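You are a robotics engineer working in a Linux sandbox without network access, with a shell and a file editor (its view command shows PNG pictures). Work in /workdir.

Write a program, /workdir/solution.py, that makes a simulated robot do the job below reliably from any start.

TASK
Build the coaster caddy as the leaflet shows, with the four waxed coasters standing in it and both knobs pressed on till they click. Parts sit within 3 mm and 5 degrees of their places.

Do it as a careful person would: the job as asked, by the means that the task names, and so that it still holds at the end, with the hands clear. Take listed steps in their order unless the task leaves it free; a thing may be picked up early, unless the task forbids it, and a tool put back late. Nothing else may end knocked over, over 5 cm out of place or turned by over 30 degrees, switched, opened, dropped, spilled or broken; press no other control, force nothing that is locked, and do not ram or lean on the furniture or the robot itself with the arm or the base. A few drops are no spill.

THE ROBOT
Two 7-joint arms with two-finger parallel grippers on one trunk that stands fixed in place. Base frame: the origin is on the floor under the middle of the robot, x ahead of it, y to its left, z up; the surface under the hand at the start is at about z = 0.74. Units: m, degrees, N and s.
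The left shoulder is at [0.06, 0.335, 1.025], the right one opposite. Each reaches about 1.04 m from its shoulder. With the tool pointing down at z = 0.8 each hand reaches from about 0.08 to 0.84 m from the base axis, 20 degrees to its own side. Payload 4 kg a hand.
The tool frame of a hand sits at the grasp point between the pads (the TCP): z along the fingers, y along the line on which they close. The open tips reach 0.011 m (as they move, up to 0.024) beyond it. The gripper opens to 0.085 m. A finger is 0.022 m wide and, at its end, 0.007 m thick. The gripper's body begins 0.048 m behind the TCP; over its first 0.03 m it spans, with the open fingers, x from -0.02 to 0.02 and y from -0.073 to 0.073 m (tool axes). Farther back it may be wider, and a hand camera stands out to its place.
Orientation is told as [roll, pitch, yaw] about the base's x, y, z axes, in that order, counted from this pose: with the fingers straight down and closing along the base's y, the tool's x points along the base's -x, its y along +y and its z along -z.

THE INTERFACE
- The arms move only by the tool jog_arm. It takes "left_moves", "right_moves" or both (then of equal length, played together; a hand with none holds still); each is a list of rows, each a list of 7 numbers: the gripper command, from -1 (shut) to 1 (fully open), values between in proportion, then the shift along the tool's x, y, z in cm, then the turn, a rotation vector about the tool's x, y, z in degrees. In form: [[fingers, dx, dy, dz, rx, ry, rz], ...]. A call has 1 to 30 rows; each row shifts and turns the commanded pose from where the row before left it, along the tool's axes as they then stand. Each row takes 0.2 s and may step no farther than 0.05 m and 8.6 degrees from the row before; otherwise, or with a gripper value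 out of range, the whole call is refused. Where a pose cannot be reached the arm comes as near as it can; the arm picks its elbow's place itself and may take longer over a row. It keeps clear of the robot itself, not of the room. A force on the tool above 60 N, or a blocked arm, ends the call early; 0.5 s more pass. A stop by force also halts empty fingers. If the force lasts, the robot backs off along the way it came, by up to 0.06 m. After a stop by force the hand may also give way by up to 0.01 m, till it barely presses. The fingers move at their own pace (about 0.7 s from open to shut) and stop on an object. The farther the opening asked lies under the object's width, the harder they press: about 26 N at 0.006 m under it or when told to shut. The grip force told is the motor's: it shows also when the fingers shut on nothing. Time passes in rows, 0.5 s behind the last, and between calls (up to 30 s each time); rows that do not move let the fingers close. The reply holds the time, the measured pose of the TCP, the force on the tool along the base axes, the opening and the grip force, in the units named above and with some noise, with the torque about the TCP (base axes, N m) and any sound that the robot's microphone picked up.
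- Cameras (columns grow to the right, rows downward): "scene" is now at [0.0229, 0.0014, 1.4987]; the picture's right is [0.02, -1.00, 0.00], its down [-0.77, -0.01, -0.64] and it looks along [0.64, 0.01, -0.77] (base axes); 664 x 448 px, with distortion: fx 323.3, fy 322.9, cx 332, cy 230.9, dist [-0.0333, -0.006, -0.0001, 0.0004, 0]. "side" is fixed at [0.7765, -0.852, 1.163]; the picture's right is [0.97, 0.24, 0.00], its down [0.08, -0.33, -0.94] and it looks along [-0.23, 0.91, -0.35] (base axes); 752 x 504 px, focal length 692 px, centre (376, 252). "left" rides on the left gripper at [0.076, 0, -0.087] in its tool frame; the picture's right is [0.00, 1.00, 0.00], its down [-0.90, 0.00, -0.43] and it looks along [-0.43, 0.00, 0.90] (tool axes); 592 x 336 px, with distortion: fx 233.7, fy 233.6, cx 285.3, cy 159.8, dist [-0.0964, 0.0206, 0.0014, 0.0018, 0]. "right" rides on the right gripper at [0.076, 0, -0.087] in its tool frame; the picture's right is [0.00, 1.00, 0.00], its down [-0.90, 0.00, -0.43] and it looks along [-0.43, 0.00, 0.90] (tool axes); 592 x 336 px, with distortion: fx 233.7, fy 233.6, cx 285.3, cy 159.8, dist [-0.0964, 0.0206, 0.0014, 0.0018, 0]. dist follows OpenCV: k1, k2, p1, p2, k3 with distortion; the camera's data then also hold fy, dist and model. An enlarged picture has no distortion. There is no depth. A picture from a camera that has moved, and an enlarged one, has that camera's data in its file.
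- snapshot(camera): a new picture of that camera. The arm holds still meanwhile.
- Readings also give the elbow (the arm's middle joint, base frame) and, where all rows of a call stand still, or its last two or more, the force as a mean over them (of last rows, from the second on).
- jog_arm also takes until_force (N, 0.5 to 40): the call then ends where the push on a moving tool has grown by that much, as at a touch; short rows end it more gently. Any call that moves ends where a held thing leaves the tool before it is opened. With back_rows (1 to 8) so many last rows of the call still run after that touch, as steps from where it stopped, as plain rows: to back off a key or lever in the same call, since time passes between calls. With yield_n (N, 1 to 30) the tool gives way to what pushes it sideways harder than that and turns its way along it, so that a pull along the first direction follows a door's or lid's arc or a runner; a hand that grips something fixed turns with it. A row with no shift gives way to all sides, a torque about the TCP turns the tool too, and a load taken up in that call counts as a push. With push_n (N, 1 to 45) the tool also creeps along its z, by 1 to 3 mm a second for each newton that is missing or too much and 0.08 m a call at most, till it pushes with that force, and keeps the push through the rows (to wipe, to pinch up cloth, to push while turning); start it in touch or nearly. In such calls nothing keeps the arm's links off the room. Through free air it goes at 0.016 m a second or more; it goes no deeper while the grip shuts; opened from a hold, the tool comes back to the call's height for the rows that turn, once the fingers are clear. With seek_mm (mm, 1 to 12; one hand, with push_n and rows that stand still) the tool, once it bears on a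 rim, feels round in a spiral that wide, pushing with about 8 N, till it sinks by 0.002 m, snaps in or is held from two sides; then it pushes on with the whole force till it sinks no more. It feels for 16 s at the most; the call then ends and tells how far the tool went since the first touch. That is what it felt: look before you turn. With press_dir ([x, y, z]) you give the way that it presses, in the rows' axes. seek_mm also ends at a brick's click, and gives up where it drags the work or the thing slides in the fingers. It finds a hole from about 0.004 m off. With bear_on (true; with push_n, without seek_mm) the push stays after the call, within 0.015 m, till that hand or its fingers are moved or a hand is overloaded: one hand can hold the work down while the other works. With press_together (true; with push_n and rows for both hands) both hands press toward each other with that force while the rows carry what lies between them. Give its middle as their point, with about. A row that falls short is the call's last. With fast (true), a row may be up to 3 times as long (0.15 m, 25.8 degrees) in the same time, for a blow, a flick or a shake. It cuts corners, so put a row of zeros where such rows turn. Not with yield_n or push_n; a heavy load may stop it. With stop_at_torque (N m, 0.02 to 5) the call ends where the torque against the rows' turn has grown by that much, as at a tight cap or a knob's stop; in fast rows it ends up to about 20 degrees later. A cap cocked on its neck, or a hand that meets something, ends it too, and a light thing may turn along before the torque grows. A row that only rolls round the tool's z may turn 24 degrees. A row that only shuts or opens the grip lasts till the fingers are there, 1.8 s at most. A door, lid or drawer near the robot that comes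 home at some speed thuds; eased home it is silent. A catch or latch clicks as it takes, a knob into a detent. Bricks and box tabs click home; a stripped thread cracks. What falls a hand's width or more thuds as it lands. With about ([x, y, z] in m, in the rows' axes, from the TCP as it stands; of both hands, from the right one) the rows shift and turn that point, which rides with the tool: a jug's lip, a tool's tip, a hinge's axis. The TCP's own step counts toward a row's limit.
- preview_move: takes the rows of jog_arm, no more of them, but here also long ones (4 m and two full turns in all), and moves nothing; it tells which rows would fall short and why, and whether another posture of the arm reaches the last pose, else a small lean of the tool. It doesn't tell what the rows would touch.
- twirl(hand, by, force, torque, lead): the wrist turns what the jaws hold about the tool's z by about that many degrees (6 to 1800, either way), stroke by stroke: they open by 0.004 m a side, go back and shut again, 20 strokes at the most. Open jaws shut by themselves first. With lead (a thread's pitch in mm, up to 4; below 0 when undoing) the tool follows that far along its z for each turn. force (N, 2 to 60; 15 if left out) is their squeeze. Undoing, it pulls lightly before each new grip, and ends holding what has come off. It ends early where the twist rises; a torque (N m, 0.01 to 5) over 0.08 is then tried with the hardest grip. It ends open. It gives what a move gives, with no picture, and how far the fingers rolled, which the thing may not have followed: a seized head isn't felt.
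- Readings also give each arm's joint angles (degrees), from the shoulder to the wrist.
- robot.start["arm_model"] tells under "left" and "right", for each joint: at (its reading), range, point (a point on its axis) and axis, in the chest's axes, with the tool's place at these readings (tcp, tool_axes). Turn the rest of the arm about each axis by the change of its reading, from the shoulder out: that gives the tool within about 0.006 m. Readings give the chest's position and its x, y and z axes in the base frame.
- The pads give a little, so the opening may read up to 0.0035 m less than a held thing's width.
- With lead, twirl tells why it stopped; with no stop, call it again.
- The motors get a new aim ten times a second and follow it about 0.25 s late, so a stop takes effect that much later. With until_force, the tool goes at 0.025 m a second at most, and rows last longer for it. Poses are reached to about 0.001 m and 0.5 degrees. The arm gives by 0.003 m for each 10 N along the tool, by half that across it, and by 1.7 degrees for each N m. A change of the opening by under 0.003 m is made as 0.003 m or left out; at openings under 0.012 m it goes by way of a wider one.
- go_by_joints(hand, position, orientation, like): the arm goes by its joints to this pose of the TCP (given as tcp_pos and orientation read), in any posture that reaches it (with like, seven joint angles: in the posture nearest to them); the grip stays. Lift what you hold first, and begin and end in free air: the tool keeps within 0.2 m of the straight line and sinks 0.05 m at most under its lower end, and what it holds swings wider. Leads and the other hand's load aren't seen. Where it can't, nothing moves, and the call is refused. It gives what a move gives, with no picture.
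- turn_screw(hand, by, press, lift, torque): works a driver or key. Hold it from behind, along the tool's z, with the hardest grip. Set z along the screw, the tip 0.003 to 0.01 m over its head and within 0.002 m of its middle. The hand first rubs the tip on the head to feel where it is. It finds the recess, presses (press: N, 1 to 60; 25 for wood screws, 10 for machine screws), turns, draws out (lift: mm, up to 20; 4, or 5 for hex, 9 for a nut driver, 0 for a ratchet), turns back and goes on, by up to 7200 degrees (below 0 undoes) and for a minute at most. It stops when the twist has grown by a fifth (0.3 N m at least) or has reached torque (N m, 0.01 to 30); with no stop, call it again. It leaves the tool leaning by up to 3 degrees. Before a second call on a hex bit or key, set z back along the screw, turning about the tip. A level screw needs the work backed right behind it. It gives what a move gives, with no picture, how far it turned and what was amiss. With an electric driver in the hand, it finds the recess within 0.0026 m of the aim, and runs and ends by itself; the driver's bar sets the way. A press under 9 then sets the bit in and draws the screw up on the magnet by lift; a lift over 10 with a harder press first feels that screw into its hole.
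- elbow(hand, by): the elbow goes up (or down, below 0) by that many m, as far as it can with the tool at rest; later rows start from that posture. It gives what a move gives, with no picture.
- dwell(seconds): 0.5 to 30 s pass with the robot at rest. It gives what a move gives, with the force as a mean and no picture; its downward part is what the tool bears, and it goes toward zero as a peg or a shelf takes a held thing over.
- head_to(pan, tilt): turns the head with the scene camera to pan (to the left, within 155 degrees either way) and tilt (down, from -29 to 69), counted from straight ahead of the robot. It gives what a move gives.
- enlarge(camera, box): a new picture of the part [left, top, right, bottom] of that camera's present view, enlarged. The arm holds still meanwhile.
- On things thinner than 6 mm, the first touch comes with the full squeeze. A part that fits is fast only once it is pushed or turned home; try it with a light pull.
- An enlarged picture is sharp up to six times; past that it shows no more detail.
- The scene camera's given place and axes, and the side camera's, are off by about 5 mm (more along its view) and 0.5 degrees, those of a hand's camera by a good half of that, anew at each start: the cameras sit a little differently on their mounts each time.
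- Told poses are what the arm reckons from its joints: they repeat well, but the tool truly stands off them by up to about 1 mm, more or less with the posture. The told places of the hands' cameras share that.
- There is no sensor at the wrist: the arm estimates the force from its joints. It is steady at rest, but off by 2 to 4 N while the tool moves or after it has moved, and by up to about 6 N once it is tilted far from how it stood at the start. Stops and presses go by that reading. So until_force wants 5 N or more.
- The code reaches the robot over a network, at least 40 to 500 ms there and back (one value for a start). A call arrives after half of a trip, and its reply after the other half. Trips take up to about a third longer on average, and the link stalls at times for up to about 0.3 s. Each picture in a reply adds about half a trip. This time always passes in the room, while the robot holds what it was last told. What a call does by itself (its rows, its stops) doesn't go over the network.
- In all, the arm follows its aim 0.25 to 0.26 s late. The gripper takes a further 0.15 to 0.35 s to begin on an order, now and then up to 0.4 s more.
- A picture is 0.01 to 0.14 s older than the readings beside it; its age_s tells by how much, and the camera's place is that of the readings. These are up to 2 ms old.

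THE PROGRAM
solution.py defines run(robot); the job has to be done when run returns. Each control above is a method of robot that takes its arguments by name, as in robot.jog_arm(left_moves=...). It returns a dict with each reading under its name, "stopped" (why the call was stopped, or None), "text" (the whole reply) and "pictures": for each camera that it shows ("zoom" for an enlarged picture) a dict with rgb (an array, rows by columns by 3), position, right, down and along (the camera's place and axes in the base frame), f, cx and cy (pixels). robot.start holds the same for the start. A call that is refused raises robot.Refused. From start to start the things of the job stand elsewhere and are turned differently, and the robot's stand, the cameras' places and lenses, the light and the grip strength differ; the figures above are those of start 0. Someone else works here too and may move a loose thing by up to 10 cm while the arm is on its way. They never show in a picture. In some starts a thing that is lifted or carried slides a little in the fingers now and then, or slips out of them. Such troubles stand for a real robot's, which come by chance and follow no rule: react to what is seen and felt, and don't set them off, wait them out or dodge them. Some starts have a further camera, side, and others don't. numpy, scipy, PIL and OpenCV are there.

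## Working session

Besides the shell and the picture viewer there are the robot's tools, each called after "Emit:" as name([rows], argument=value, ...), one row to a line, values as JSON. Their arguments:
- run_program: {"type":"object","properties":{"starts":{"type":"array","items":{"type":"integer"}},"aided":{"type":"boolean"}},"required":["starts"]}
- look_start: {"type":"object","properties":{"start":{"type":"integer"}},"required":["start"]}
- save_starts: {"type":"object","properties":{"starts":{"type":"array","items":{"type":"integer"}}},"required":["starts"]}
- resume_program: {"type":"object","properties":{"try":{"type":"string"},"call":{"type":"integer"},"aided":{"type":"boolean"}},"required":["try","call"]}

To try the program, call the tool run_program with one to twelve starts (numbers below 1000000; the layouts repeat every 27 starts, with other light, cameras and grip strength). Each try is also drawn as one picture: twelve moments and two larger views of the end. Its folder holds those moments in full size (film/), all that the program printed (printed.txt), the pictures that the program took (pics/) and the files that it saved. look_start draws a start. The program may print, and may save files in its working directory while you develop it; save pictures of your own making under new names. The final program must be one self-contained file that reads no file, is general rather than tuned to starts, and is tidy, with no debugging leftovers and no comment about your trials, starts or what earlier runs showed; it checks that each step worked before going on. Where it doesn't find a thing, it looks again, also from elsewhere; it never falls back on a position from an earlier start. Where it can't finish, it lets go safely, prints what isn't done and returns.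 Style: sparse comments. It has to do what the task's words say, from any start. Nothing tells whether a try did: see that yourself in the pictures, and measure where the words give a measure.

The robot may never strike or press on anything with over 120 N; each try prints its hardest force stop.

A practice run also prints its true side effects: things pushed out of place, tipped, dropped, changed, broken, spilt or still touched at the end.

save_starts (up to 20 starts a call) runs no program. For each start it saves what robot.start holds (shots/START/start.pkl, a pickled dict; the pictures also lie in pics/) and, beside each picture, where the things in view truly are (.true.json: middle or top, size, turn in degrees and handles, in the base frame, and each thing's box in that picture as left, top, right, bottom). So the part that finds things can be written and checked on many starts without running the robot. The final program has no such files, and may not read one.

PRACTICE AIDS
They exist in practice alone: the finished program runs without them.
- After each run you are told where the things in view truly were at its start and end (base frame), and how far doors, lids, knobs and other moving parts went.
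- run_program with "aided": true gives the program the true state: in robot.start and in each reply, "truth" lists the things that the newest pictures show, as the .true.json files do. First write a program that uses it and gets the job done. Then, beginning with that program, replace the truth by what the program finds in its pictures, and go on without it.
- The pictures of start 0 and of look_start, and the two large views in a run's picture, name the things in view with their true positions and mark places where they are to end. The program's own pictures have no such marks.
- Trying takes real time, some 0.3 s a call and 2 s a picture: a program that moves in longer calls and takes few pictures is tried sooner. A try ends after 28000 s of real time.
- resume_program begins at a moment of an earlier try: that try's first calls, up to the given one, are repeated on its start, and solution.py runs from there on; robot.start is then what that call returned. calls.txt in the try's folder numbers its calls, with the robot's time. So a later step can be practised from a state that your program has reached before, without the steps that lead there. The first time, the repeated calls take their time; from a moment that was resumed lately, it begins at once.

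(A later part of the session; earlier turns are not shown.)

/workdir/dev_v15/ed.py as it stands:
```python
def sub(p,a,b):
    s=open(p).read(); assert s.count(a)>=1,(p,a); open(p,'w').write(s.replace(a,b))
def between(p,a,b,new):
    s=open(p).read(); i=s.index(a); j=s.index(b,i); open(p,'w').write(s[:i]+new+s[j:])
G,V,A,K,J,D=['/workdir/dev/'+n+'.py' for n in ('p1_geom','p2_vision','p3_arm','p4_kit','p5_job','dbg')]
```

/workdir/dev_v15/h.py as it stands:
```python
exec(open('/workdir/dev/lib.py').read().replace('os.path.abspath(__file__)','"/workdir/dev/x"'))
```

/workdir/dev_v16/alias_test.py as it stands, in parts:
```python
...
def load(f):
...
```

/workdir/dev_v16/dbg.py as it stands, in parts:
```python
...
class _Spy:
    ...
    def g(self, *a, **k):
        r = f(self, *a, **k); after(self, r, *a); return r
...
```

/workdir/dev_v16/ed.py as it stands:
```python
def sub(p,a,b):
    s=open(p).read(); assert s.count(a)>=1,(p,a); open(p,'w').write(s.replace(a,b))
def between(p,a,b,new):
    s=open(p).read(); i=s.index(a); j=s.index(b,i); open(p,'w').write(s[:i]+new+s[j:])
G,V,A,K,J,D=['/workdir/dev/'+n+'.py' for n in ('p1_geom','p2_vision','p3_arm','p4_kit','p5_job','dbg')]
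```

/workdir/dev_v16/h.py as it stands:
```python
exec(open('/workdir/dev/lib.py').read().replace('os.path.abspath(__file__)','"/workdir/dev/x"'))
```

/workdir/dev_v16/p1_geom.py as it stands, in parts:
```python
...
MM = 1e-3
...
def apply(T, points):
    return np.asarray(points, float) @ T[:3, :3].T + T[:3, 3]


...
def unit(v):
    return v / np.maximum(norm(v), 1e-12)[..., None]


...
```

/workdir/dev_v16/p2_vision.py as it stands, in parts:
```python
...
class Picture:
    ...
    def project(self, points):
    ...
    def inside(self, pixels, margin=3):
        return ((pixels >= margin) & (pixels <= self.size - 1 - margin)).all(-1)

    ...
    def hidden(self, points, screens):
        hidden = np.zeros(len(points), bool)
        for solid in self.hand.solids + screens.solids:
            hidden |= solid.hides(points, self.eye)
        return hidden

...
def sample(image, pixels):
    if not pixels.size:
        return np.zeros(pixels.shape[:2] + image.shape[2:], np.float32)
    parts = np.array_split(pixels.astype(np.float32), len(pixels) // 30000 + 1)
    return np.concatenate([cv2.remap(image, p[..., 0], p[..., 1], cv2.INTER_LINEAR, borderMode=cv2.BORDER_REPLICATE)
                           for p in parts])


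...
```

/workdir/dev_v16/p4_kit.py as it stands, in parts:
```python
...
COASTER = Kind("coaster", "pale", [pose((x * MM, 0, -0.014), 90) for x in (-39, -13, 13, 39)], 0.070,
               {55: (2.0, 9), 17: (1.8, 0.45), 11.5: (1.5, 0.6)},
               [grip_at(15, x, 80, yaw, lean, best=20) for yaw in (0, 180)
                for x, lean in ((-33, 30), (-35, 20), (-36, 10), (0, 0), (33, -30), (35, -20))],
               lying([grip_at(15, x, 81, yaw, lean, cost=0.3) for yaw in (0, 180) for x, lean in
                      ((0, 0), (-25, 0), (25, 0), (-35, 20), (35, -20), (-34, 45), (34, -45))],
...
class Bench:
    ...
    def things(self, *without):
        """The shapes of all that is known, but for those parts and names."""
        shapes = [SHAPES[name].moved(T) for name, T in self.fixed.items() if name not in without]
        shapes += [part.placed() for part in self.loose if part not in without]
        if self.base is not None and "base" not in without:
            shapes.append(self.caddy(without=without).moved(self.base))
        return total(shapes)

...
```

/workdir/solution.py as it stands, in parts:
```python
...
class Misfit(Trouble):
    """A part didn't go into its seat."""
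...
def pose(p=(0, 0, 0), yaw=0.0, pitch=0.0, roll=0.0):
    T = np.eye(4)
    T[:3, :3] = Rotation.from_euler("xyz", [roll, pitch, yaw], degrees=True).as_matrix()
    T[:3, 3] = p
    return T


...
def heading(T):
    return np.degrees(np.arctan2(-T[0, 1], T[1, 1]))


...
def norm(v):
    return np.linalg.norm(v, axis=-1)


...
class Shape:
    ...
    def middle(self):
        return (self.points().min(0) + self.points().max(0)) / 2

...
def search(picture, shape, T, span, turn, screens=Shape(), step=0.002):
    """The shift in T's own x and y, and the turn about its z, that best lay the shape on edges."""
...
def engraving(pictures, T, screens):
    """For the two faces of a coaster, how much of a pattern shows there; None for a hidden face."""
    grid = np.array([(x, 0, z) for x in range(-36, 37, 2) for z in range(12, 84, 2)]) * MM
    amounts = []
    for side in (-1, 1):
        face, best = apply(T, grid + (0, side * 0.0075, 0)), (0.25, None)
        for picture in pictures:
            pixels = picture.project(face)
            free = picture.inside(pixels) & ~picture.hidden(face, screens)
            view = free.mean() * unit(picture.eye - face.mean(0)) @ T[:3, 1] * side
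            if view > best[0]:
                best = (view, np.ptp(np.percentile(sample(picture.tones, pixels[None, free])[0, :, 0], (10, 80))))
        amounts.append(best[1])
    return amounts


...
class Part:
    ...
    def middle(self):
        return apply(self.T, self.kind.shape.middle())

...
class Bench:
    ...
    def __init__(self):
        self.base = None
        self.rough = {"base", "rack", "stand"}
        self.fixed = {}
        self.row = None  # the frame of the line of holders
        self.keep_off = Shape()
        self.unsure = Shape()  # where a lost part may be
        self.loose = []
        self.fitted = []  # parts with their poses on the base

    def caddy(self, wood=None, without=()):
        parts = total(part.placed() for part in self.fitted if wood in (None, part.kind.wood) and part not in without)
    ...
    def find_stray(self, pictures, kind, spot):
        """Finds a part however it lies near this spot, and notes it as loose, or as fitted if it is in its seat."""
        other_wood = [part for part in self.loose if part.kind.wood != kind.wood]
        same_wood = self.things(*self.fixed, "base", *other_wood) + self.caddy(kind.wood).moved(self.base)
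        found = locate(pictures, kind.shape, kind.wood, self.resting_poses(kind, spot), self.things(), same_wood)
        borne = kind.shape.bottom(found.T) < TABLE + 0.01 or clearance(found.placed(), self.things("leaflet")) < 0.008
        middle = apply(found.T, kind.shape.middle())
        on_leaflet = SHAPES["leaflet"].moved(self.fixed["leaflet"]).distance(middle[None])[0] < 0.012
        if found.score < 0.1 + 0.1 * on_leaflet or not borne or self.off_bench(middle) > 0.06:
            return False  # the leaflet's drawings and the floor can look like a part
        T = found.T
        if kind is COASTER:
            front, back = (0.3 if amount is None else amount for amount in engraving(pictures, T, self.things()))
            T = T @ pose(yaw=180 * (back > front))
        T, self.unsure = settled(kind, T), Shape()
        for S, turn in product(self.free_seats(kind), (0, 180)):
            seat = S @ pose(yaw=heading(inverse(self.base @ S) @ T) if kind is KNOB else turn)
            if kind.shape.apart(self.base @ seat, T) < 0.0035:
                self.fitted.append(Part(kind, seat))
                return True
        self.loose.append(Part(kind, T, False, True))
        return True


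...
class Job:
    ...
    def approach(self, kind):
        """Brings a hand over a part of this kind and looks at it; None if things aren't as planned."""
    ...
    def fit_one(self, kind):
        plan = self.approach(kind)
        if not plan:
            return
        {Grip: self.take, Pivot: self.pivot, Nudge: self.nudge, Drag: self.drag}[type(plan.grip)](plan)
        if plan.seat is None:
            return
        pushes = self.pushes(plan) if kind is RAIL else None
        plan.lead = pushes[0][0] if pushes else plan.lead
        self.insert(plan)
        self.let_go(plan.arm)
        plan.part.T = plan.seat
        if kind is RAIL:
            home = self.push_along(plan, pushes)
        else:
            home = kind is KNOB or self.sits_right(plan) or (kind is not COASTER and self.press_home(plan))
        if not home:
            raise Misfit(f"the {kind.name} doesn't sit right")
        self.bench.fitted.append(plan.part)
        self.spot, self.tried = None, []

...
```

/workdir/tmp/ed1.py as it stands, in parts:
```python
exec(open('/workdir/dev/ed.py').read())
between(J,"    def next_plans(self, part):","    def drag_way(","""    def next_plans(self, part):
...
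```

View /workdir/tmp/o1.png

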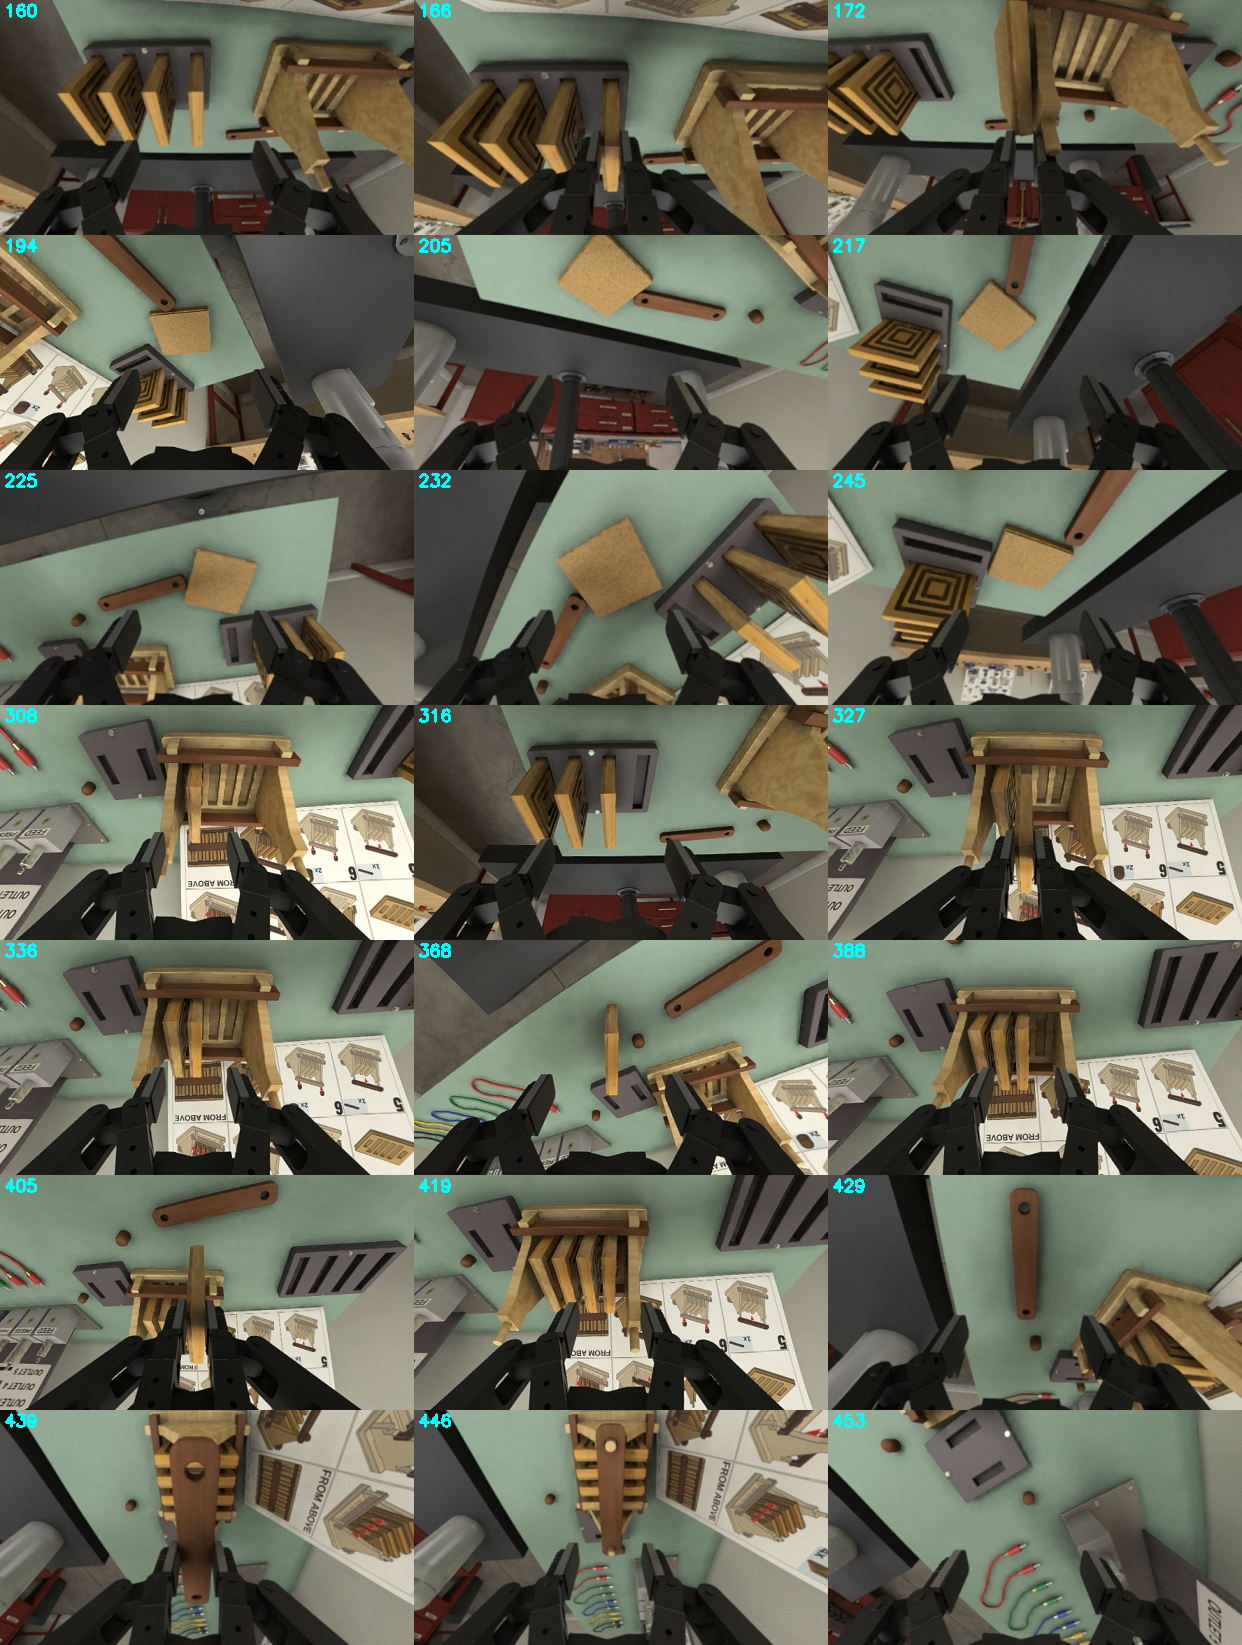

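```bash
cd /workdir && cat > tmp/t3.py <<'E'
exec(open('/workdir/dev/alias_test.py').read().split("if __name__")[0])
grid = np.array([(x, 0, z) for x in range(-36, 37, 2) for z in range(12, 84, 2)]) * MM
fs=sorted(glob.glob('/workdir/runs/074_start*/p*.pkl')); import random; random.seed(1); random.shuffle(fs)
out=[]; t0=time.time()
for f in fs[int(sys.argv[1])::2]:
    if time.time()-t0>25: break
    st=pickle.load(open(f,'rb'))
    if st['tag']=='scene' or st['held'] or not any(n=='coaster' for n,_ in st['fitted']): continue
    st,b,p,scr=load(f)
    for part in b.fitted+b.loose:
        if part.kind is not COASTER: continue
        inn=part in b.fitted; T=b.base@part.T if inn else part.T
        for side in (-1,1):
            face=apply(T,grid+(0,side*0.0075,0)); px=p.project(face)
            if unit(p.eye-face.mean(0))@T[:3,1]*side<0.25: continue
            free=p.inside(px)&~p.hidden(face,b.things(part))
            if free.mean()*unit(p.eye-face.mean(0))@T[:3,1]*side<=0.25: continue
            v=sample(p.tones,px[None,free])[0,:,0]; x,_,z=grid[free].T; A=np.c_[x*0+1,x,z,x*x,x*z,z*z]
            r=v-A@np.linalg.lstsq(A,v,rcond=None)[0]
            out.append((inn,side,np.ptp(np.percentile(v,(10,80))),np.ptp(np.percentile(r,(10,80)))))
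pickle.dump(out,open('/workdir/tmp/en%s.pkl'%sys.argv[1],'wb'))
E
python3 tmp/t3.py 0 & python3 tmp/t3.py 1; wait; python3 - <<'E'
import pickle,numpy as np
o=np.array(pickle.load(open('/workdir/tmp/en0.pkl','rb'))+pickle.load(open('/workdir/tmp/en1.pkl','rb')),float)
for inn in (0,1):
  for side in (-1,1):
    r=o[(o[:,0]==inn)&(o[:,1]==side)]
    if len(r): print('caddy' if inn else 'loose',side,len(r),'raw',np.round(np.percentile(r[:,2],(0,5,50,95,100)),2),'detrended',np.round(np.percentile(r[:,3],(0,5,50,95,100)),2))
E
```

```text
loose -1 78 raw [0.34 0.46 0.61 0.93 0.96] detrended [0.3  0.37 0.59 0.83 0.93]
loose 1 5 raw [0.1  0.11 0.17 0.21 0.22] detrended [0.08 0.08 0.08 0.22 0.25]
caddy -1 4 raw [1.06 1.11 1.48 1.61 1.61] detrended [0.4  0.42 0.56 0.96 1.02]
caddy 1 14 raw [0.3  0.31 0.48 0.58 0.58] detrended [0.08 0.08 0.15 0.2  0.23]
```

```bash
cd /workdir && python3 - <<'E'
exec(open('/workdir/dev/ed.py').read())
sub(V,'''                best = (view, np.ptp(np.percentile(sample(picture.tones, pixels[None, free])[0, :, 0], (10, 80))))
''','''                tones, (x, _, z) = sample(picture.tones, pixels[None, free])[0, :, 0], grid[free].T
                shading = np.c_[np.ones_like(x), x, z, x * x, x * z, z * z]
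                pattern = tones - shading @ np.linalg.lstsq(shading, tones, rcond=None)[0]
                best = (view, np.ptp(np.percentile(pattern, (10, 80))))
''')
sub(K,'''        if kind is COASTER:
            front, back = (0.3 if amount''','''        if kind is COASTER and self.set_in is not None and norm(self.set_in - middle[:, None].T).min() < 0:
            pass
        elif kind is COASTER:
            front, back = (0.28 if amount''')
sub(K,'''        if kind is COASTER and self.set_in is not None and norm(self.set_in - middle[:, None].T).min() < 0:
            pass
''','''        if kind is COASTER and self.doubted and norm(apply(self.base, self.doubted.middle()) - middle) < 0.02:
            T = T @ pose(yaw=180 * (T[:3, 1] @ (self.base @ self.doubted.T)[:3, 1] < 0))  # it faces as it was set in
''')
sub(K,'''        self.fitted = []  # parts with their poses on the base
''','''        self.fitted = []  # parts with their poses on the base
        self.doubted = None  # a part that was set in but didn't look right there
''')
sub(J,'''        if not home:
            raise Misfit(''','''        if not home:
            self.bench.doubted = plan.part
            raise Misfit(''')
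sub(J,'''        plan = self.approach(kind)
        if not plan:
            return
''','''        plan, self.bench.doubted = self.approach(kind), None
        if not plan:
            return
''')
E
./mk.sh final; awk 'length>120' solution.py; grep -n "def find_stray" -A26 solution.py | sed -n 10,27p
cat > tmp/t4.py <<'E'
exec(open('/workdir/dev/stuck_test.py').read().split("if __name__=='__main__':\n    job=restored")[0])
exec(open('/workdir/dev/alias_test.py').read().split("if __name__")[0])
L=open('/workdir/runs/074_start238/log.txt').read().split('\n')
i=next(k for k,l in enumerate(L) if "doesn't sit right" in l)
import re
ns=[int(re.search(r'#(\d+)',l)[1]) for l in L[i:] if 'snapshot' in l][:4]
got=[load('/workdir/runs/074_start238/p%03d.pkl'%n) for n in ns]; st,b=got[-1][:2]; pics=[g[2] for g in got]
n0=len(b.fitted); ok=b.find_stray(pics,COASTER,st['spot']); p=b.fitted.pop(); print(ok,len(b.fitted)==n0,heading(p.T),[heading(q.T) for q in b.fitted if q.kind is COASTER])
b.doubted=Part(COASTER,p.T@pose(yaw=180)); ok=b.find_stray(pics,COASTER,st['spot']); print(ok,heading(b.fitted[-1].T))
E
timeout 60 python3 tmp/t4.py; wc -l solution.py
```

```text
2396 solution.py
1572-            return False  # the leaflet's drawings and the floor can look like a part
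1573-        T = found.T
1574-        if kind is COASTER and self.doubted and norm(apply(self.base, self.doubted.middle()) - middle) < 0.02:
1575-            T = T @ pose(yaw=180 * (T[:3, 1] @ (self.base @ self.doubted.T)[:3, 1] < 0))  # it faces as it was set in
1576-        elif kind is COASTER:
1577-            front, back = (0.28 if amount is None else amount for amount in engraving(pictures, T, self.things()))
1578-            T = T @ pose(yaw=180 * (back > front))
1579-        T, self.unsure = settled(kind, T), Shape()
1580-        for S, turn in product(self.free_seats(kind), (0, 180)):
1581-            seat = S @ pose(yaw=heading(inverse(self.base @ S) @ T) if kind is KNOB else turn)
1582-            if kind.shape.apart(self.base @ seat, T) < 0.0035:
1583-                self.fitted.append(Part(kind, seat))
1584-                return True
1585-        self.loose.append(Part(kind, T, False, True))
1586-        return True
1587-
1588-
1589-# ---------------------------------------------------------------- the job
True True -90.00000000000003 [np.float64(-90.00000000000003)]
True 89.99999999999999
2396 solution.py
```

Emit:
run_program(starts=[260,261,262,263,264,265])

```text
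start 260: the program ran to its end; ended at 857 s after 398 calls; force stops 0; side effects: none; picture: runs/079_start260/film.png
truly, at the start (base frame, m): caddy base middle [0.595, 0.102, 0.75], turned -48.0 degrees; waxed coaster middle [0.379, 0.307, 0.792], turned 45.0 degrees; waxed coaster middle [0.412, 0.274, 0.792], turned 45.0 degrees; waxed coaster middle [0.444, 0.242, 0.792], turned 45.0 degrees; waxed coaster middle [0.477, 0.209, 0.792], turned 45.0 degrees; caddy end piece middle [0.713, -0.027, 0.83], turned -45.0 degrees; caddy rail middle [0.351, 0.1, 0.751], turned 128.0 degrees; caddy end piece middle [0.758, -0.072, 0.83], turned -45.0 degrees; caddy rail middle [0.553, -0.043, 0.751], turned -56.0 degrees; caddy handle bar middle [0.702, -0.169, 0.746], turned 142.0 degrees; caddy knob middle [0.693, -0.231, 0.751], turned 40.0 degrees; caddy knob middle [0.852, -0.021, 0.751], turned -123.0 degrees; coaster caddy leaflet middle [0.74, 0.24, 0.873], turned -46.0 degrees
truly, at the end (base frame, m): caddy base middle [0.593, 0.098, 0.75], turned -48.0 degrees; waxed coaster middle [0.618, 0.069, 0.793], turned 42.0 degrees; waxed coaster middle [0.601, 0.088, 0.793], turned 42.0 degrees; waxed coaster middle [0.585, 0.108, 0.793], turned 42.0 degrees; waxed coaster middle [0.567, 0.127, 0.793], turned 42.0 degrees; caddy end piece middle [0.549, 0.147, 0.831], turned -48.0 degrees; caddy rail middle [0.552, 0.061, 0.787], turned 132.0 degrees; caddy end piece middle [0.637, 0.048, 0.831], turned -48.0 degrees; caddy rail middle [0.634, 0.135, 0.787], turned -48.0 degrees; caddy handle bar middle [0.593, 0.098, 0.898], turned 132.0 degrees; caddy knob middle [0.637, 0.048, 0.915], turned 83.0 degrees; caddy knob middle [0.549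, 0.147, 0.915], turned -141.0 degrees

start 261: the program ran to its end; ended at 626 s after 321 calls; force stops 0; side effects: none; picture: runs/079_start261/film.png
truly, at the start (base frame, m): caddy base middle [0.453, -0.138, 0.75], turned -95.0 degrees; waxed coaster middle [0.435, 0.199, 0.792], turned 0.0 degrees; waxed coaster middle [0.435, 0.153, 0.792], turned 0.0 degrees; waxed coaster middle [0.435, 0.107, 0.792], turned 0.0 degrees; waxed coaster middle [0.435, 0.061, 0.792], turned 0.0 degrees; caddy end piece middle [0.435, -0.273, 0.83], turned -90.0 degrees; caddy rail middle [0.26, 0.117, 0.751], turned -96.0 degrees; caddy end piece middle [0.435, -0.337, 0.83], turned -90.0 degrees; caddy rail middle [0.326, 0.063, 0.751], turned -106.0 degrees; caddy handle bar middle [0.299, -0.123, 0.746], turned 97.0 degrees; caddy knob middle [0.305, -0.301, 0.751], turned 71.0 degrees; caddy knob middle [0.556, -0.332, 0.751], turned 2.0 degrees; red hose plug middle [0.395, -0.478, 0.747], turned -90.0 degrees; coaster caddy leaflet middle [0.65, -0.045, 0.873], turned -90.0 degrees; red hose plug middle [0.395, -0.532, 0.747], turned -90.0 degrees; red trainer hose middle [0.303, -0.543, 0.744]
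truly, at the end (base frame, m): caddy base middle [0.454, -0.14, 0.75], turned -95.0 degrees; waxed coaster middle [0.45, -0.178, 0.793], turned -5.0 degrees; waxed coaster middle [0.453, -0.153, 0.793], turned -5.0 degrees; waxed coaster middle [0.455, -0.127, 0.793], turned -6.0 degrees; waxed coaster middle [0.458, -0.101, 0.793], turned -6.0 degrees; caddy end piece middle [0.46, -0.074, 0.831], turned -95.0 degrees; caddy rail middle [0.399, -0.135, 0.787], turned -95.0 degrees; caddy end piece middle [0.447, -0.206, 0.831], turned -95.0 degrees; caddy rail middle [0.509, -0.145, 0.787], turned -95.0 degrees; caddy handle bar middle [0.453, -0.139, 0.898], turned 85.0 degrees; caddy knob middle [0.46, -0.074, 0.915], turned 97.0 degrees; caddy knob middle [0.447, -0.206, 0.915], turned 27.0 degrees; green trainer hose middle [0.303, -0.655, 0.744]; red trainer hose middle [0.303, -0.543, 0.744]; green hose plug middle [0.395, -0.644, 0.747], turned -90.0 degrees

start 262: the program ran to its end; ended at 750 s after 369 calls; force stops 0; side effects: none; picture: runs/079_start262/film.png
truly, at the start (base frame, m): caddy base middle [0.65, 0.012, 0.75], turned -145.0 degrees; waxed coaster middle [0.45, 0.236, 0.792], turned 45.0 degrees; waxed coaster middle [0.482, 0.204, 0.792], turned 45.0 degrees; waxed coaster middle [0.515, 0.171, 0.792], turned 45.0 degrees; waxed coaster middle [0.547, 0.139, 0.792], turned 45.0 degrees; caddy end piece middle [0.783, -0.098, 0.83], turned -45.0 degrees; caddy rail middle [0.394, 0.052, 0.751], turned -59.0 degrees; caddy end piece middle [0.829, -0.143, 0.83], turned -45.0 degrees; caddy rail middle [0.443, 0.114, 0.751], turned -30.0 degrees; caddy handle bar middle [0.586, -0.137, 0.746], turned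 -27.0 degrees; caddy knob middle [0.843, -0.255, 0.751], turned 95.0 degrees; caddy knob middle [0.711, -0.214, 0.751], turned -78.0 degrees; coaster caddy leaflet middle [0.815, 0.163, 0.873], turned -45.0 degrees
truly, at the end (base frame, m): caddy base middle [0.649, 0.014, 0.75], turned -145.0 degrees; waxed coaster middle [0.617, -0.008, 0.793], turned 125.0 degrees; waxed coaster middle [0.638, 0.006, 0.793], turned 124.0 degrees; waxed coaster middle [0.66, 0.021, 0.793], turned 125.0 degrees; waxed coaster middle [0.681, 0.036, 0.793], turned 125.0 degrees; caddy end piece middle [0.594, -0.024, 0.831], turned 35.0 degrees; caddy rail middle [0.617, 0.06, 0.787], turned 35.0 degrees; caddy end piece middle [0.703, 0.052, 0.831], turned 35.0 degrees; caddy rail middle [0.68, -0.031, 0.787], turned 35.0 degrees; caddy handle bar middle [0.649, 0.014, 0.898], turned 35.0 degrees; caddy knob middle [0.703, 0.052, 0.915], turned 138.0 degrees; caddy knob middle [0.594, -0.024, 0.915], turned -43.0 degrees

start 263: the program ran to its end; ended at 658 s after 315 calls; force stops 0; side effects: none; picture: runs/079_start263/film.png
truly, at the start (base frame, m): caddy base middle [0.485, -0.09, 0.75], turned -90.0 degrees; waxed coaster middle [0.485, 0.199, 0.792], turned 0.0 degrees; waxed coaster middle [0.485, 0.153, 0.792], turned 0.0 degrees; waxed coaster middle [0.485, 0.107, 0.792], turned 0.0 degrees; waxed coaster middle [0.485, 0.061, 0.792], turned 0.0 degrees; caddy end piece middle [0.485, -0.273, 0.83], turned -90.0 degrees; caddy rail middle [0.294, 0.037, 0.751], turned 82.0 degrees; caddy end piece middle [0.485, -0.337, 0.83], turned -90.0 degrees; caddy rail middle [0.369, 0.15, 0.751], turned -76.0 degrees; caddy handle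 bar middle [0.359, -0.058, 0.746], turned -92.0 degrees; caddy knob middle [0.316, -0.302, 0.751], turned -167.0 degrees; caddy knob middle [0.548, -0.383, 0.751], turned 147.0 degrees; coaster caddy leaflet middle [0.682, -0.041, 0.873], turned -87.0 degrees; red hose plug middle [0.445, -0.478, 0.747], turned -90.0 degrees; red hose plug middle [0.445, -0.532, 0.747], turned -90.0 degrees
truly, at the end (base frame, m): caddy base middle [0.48, -0.09, 0.75], turned -91.0 degrees; waxed coaster middle [0.479, -0.129, 0.793], turned -1.0 degrees; waxed coaster middle [0.479, -0.103, 0.793], turned -1.0 degrees; waxed coaster middle [0.48, -0.077, 0.793], turned -2.0 degrees; waxed coaster middle [0.481, -0.051, 0.793], turned -1.0 degrees; caddy end piece middle [0.481, -0.025, 0.831], turned -91.0 degrees; caddy rail middle [0.424, -0.089, 0.787], turned 88.0 degrees; caddy end piece middle [0.478, -0.156, 0.831], turned -91.0 degrees; caddy rail middle [0.534, -0.091, 0.787], turned -92.0 degrees; caddy handle bar middle [0.48, -0.09, 0.898], turned -91.0 degrees; caddy knob middle [0.481, -0.025, 0.915], turned 161.0 degrees; caddy knob middle [0.478, -0.156, 0.915], turned 175.0 degrees; green trainer hose middle [0.353, -0.655, 0.744]

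start 264: the program ran to its end; ended at 648 s after 320 calls; force stops 0; side effects: none; picture: runs/079_start264/film.png
truly, at the start (base frame, m): caddy base middle [0.377, -0.197, 0.75], turned -124.0 degrees; waxed coaster middle [0.435, 0.099, 0.792], turned 0.0 degrees; waxed coaster middle [0.435, 0.053, 0.792], turned 0.0 degrees; waxed coaster middle [0.435, 0.007, 0.792], turned 0.0 degrees; waxed coaster middle [0.435, -0.039, 0.792], turned 0.0 degrees; caddy end piece middle [0.435, -0.373, 0.83], turned -90.0 degrees; caddy rail middle [0.229, -0.021, 0.751], turned -93.0 degrees; caddy end piece middle [0.435, -0.437, 0.83], turned -90.0 degrees; caddy rail middle [0.312, 0.02, 0.751], turned -105.0 degrees; caddy handle bar middle [0.328, -0.504, 0.746], turned 171.0 degrees; caddy knob middle [0.55, -0.495, 0.751], turned 132.0 degrees; caddy knob middle [0.332, -0.355, 0.751], turned 126.0 degrees; red hose plug middle [0.395, -0.578, 0.747], turned -90.0 degrees; red hose plug middle [0.395, -0.632, 0.747], turned -90.0 degrees; green hose plug middle [0.395, -0.69, 0.747], turned -90.0 degrees; green hose plug middle [0.395, -0.744, 0.747], turned -90.0 degrees
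truly, at the end (base frame, m): caddy base middle [0.378, -0.202, 0.75], turned -123.0 degrees; waxed coaster middle [0.357, -0.234, 0.793], turned -33.0 degrees; waxed coaster middle [0.371, -0.213, 0.793], turned -33.0 degrees; waxed coaster middle [0.385, -0.191, 0.793], turned -33.0 degrees; waxed coaster middle [0.399, -0.169, 0.793], turned -33.0 degrees; caddy end piece middle [0.414, -0.147, 0.831], turned -123.0 degrees; caddy rail middle [0.332, -0.172, 0.787], turned -123.0 degrees; caddy end piece middle [0.342, -0.257, 0.831], turned -123.0 degrees; caddy rail middle [0.424, -0.232, 0.787], turned -123.0 degrees; caddy handle bar middle [0.378, -0.202, 0.898], turned -123.0 degrees; caddy knob middle [0.342, -0.257, 0.915], turned 159.0 degrees; caddy knob middle [0.414, -0.147, 0.915], turned 96.0 degrees; green trainer hose middle [0.303, -0.755, 0.744]; red trainer hose middle [0.303, -0.643, 0.744]; green hose plug middle [0.395, -0.744, 0.747], turned -90.0 degrees; green hose plug middle [0.395, -0.69, 0.747], turned -90.0 degrees

start 265: the program ran to its end; ended at 1133 s after 524 calls; force stops 0; side effects: none; picture: runs/079_start265/film.png
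truly, at the start (base frame, m): caddy base middle [0.68, -0.001, 0.75], turned 137.0 degrees; waxed coaster middle [0.45, 0.236, 0.792], turned 45.0 degrees; waxed coaster middle [0.482, 0.204, 0.792], turned 45.0 degrees; waxed coaster middle [0.515, 0.171, 0.792], turned 45.0 degrees; waxed coaster middle [0.547, 0.139, 0.792], turned 45.0 degrees; caddy end piece middle [0.783, -0.098, 0.83], turned -45.0 degrees; caddy rail middle [0.424, 0.017, 0.751], turned -49.0 degrees; caddy end piece middle [0.829, -0.143, 0.83], turned -45.0 degrees; caddy rail middle [0.406, 0.107, 0.751], turned -48.0 degrees; caddy handle bar middle [0.582, -0.139, 0.746], turned 134.0 degrees; caddy knob middle [0.585, -0.057, 0.751], turned -6.0 degrees; caddy knob middle [0.681, -0.21, 0.751], turned 37.0 degrees
truly, at the end (base frame, m): caddy base middle [0.678, -0.005, 0.75], turned 137.0 degrees; waxed coaster middle [0.706, -0.032, 0.793], turned 47.0 degrees; waxed coaster middle [0.687, -0.014, 0.793], turned 47.0 degrees; waxed coaster middle [0.668, 0.004, 0.793], turned 47.0 degrees; waxed coaster middle [0.65, 0.021, 0.793], turned 46.0 degrees; caddy end piece middle [0.63, 0.04, 0.831], turned -44.0 degrees; caddy rail middle [0.64, -0.045, 0.787], turned -43.0 degrees; caddy end piece middle [0.726, -0.05, 0.831], turned -44.0 degrees; caddy rail middle [0.716, 0.035, 0.787], turned 137.0 degrees; caddy handle bar middle [0.678, -0.005, 0.898], turned 137.0 degrees; caddy knob middle [0.725, -0.05, 0.915], turned -50.0 degrees; caddy knob middle [0.63, 0.04, 0.915], turned 42.0 degrees
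```

```bash
cd /workdir; cp solution.py final_v17.py; cp -r dev dev_v17
```

```text
(no output)
```

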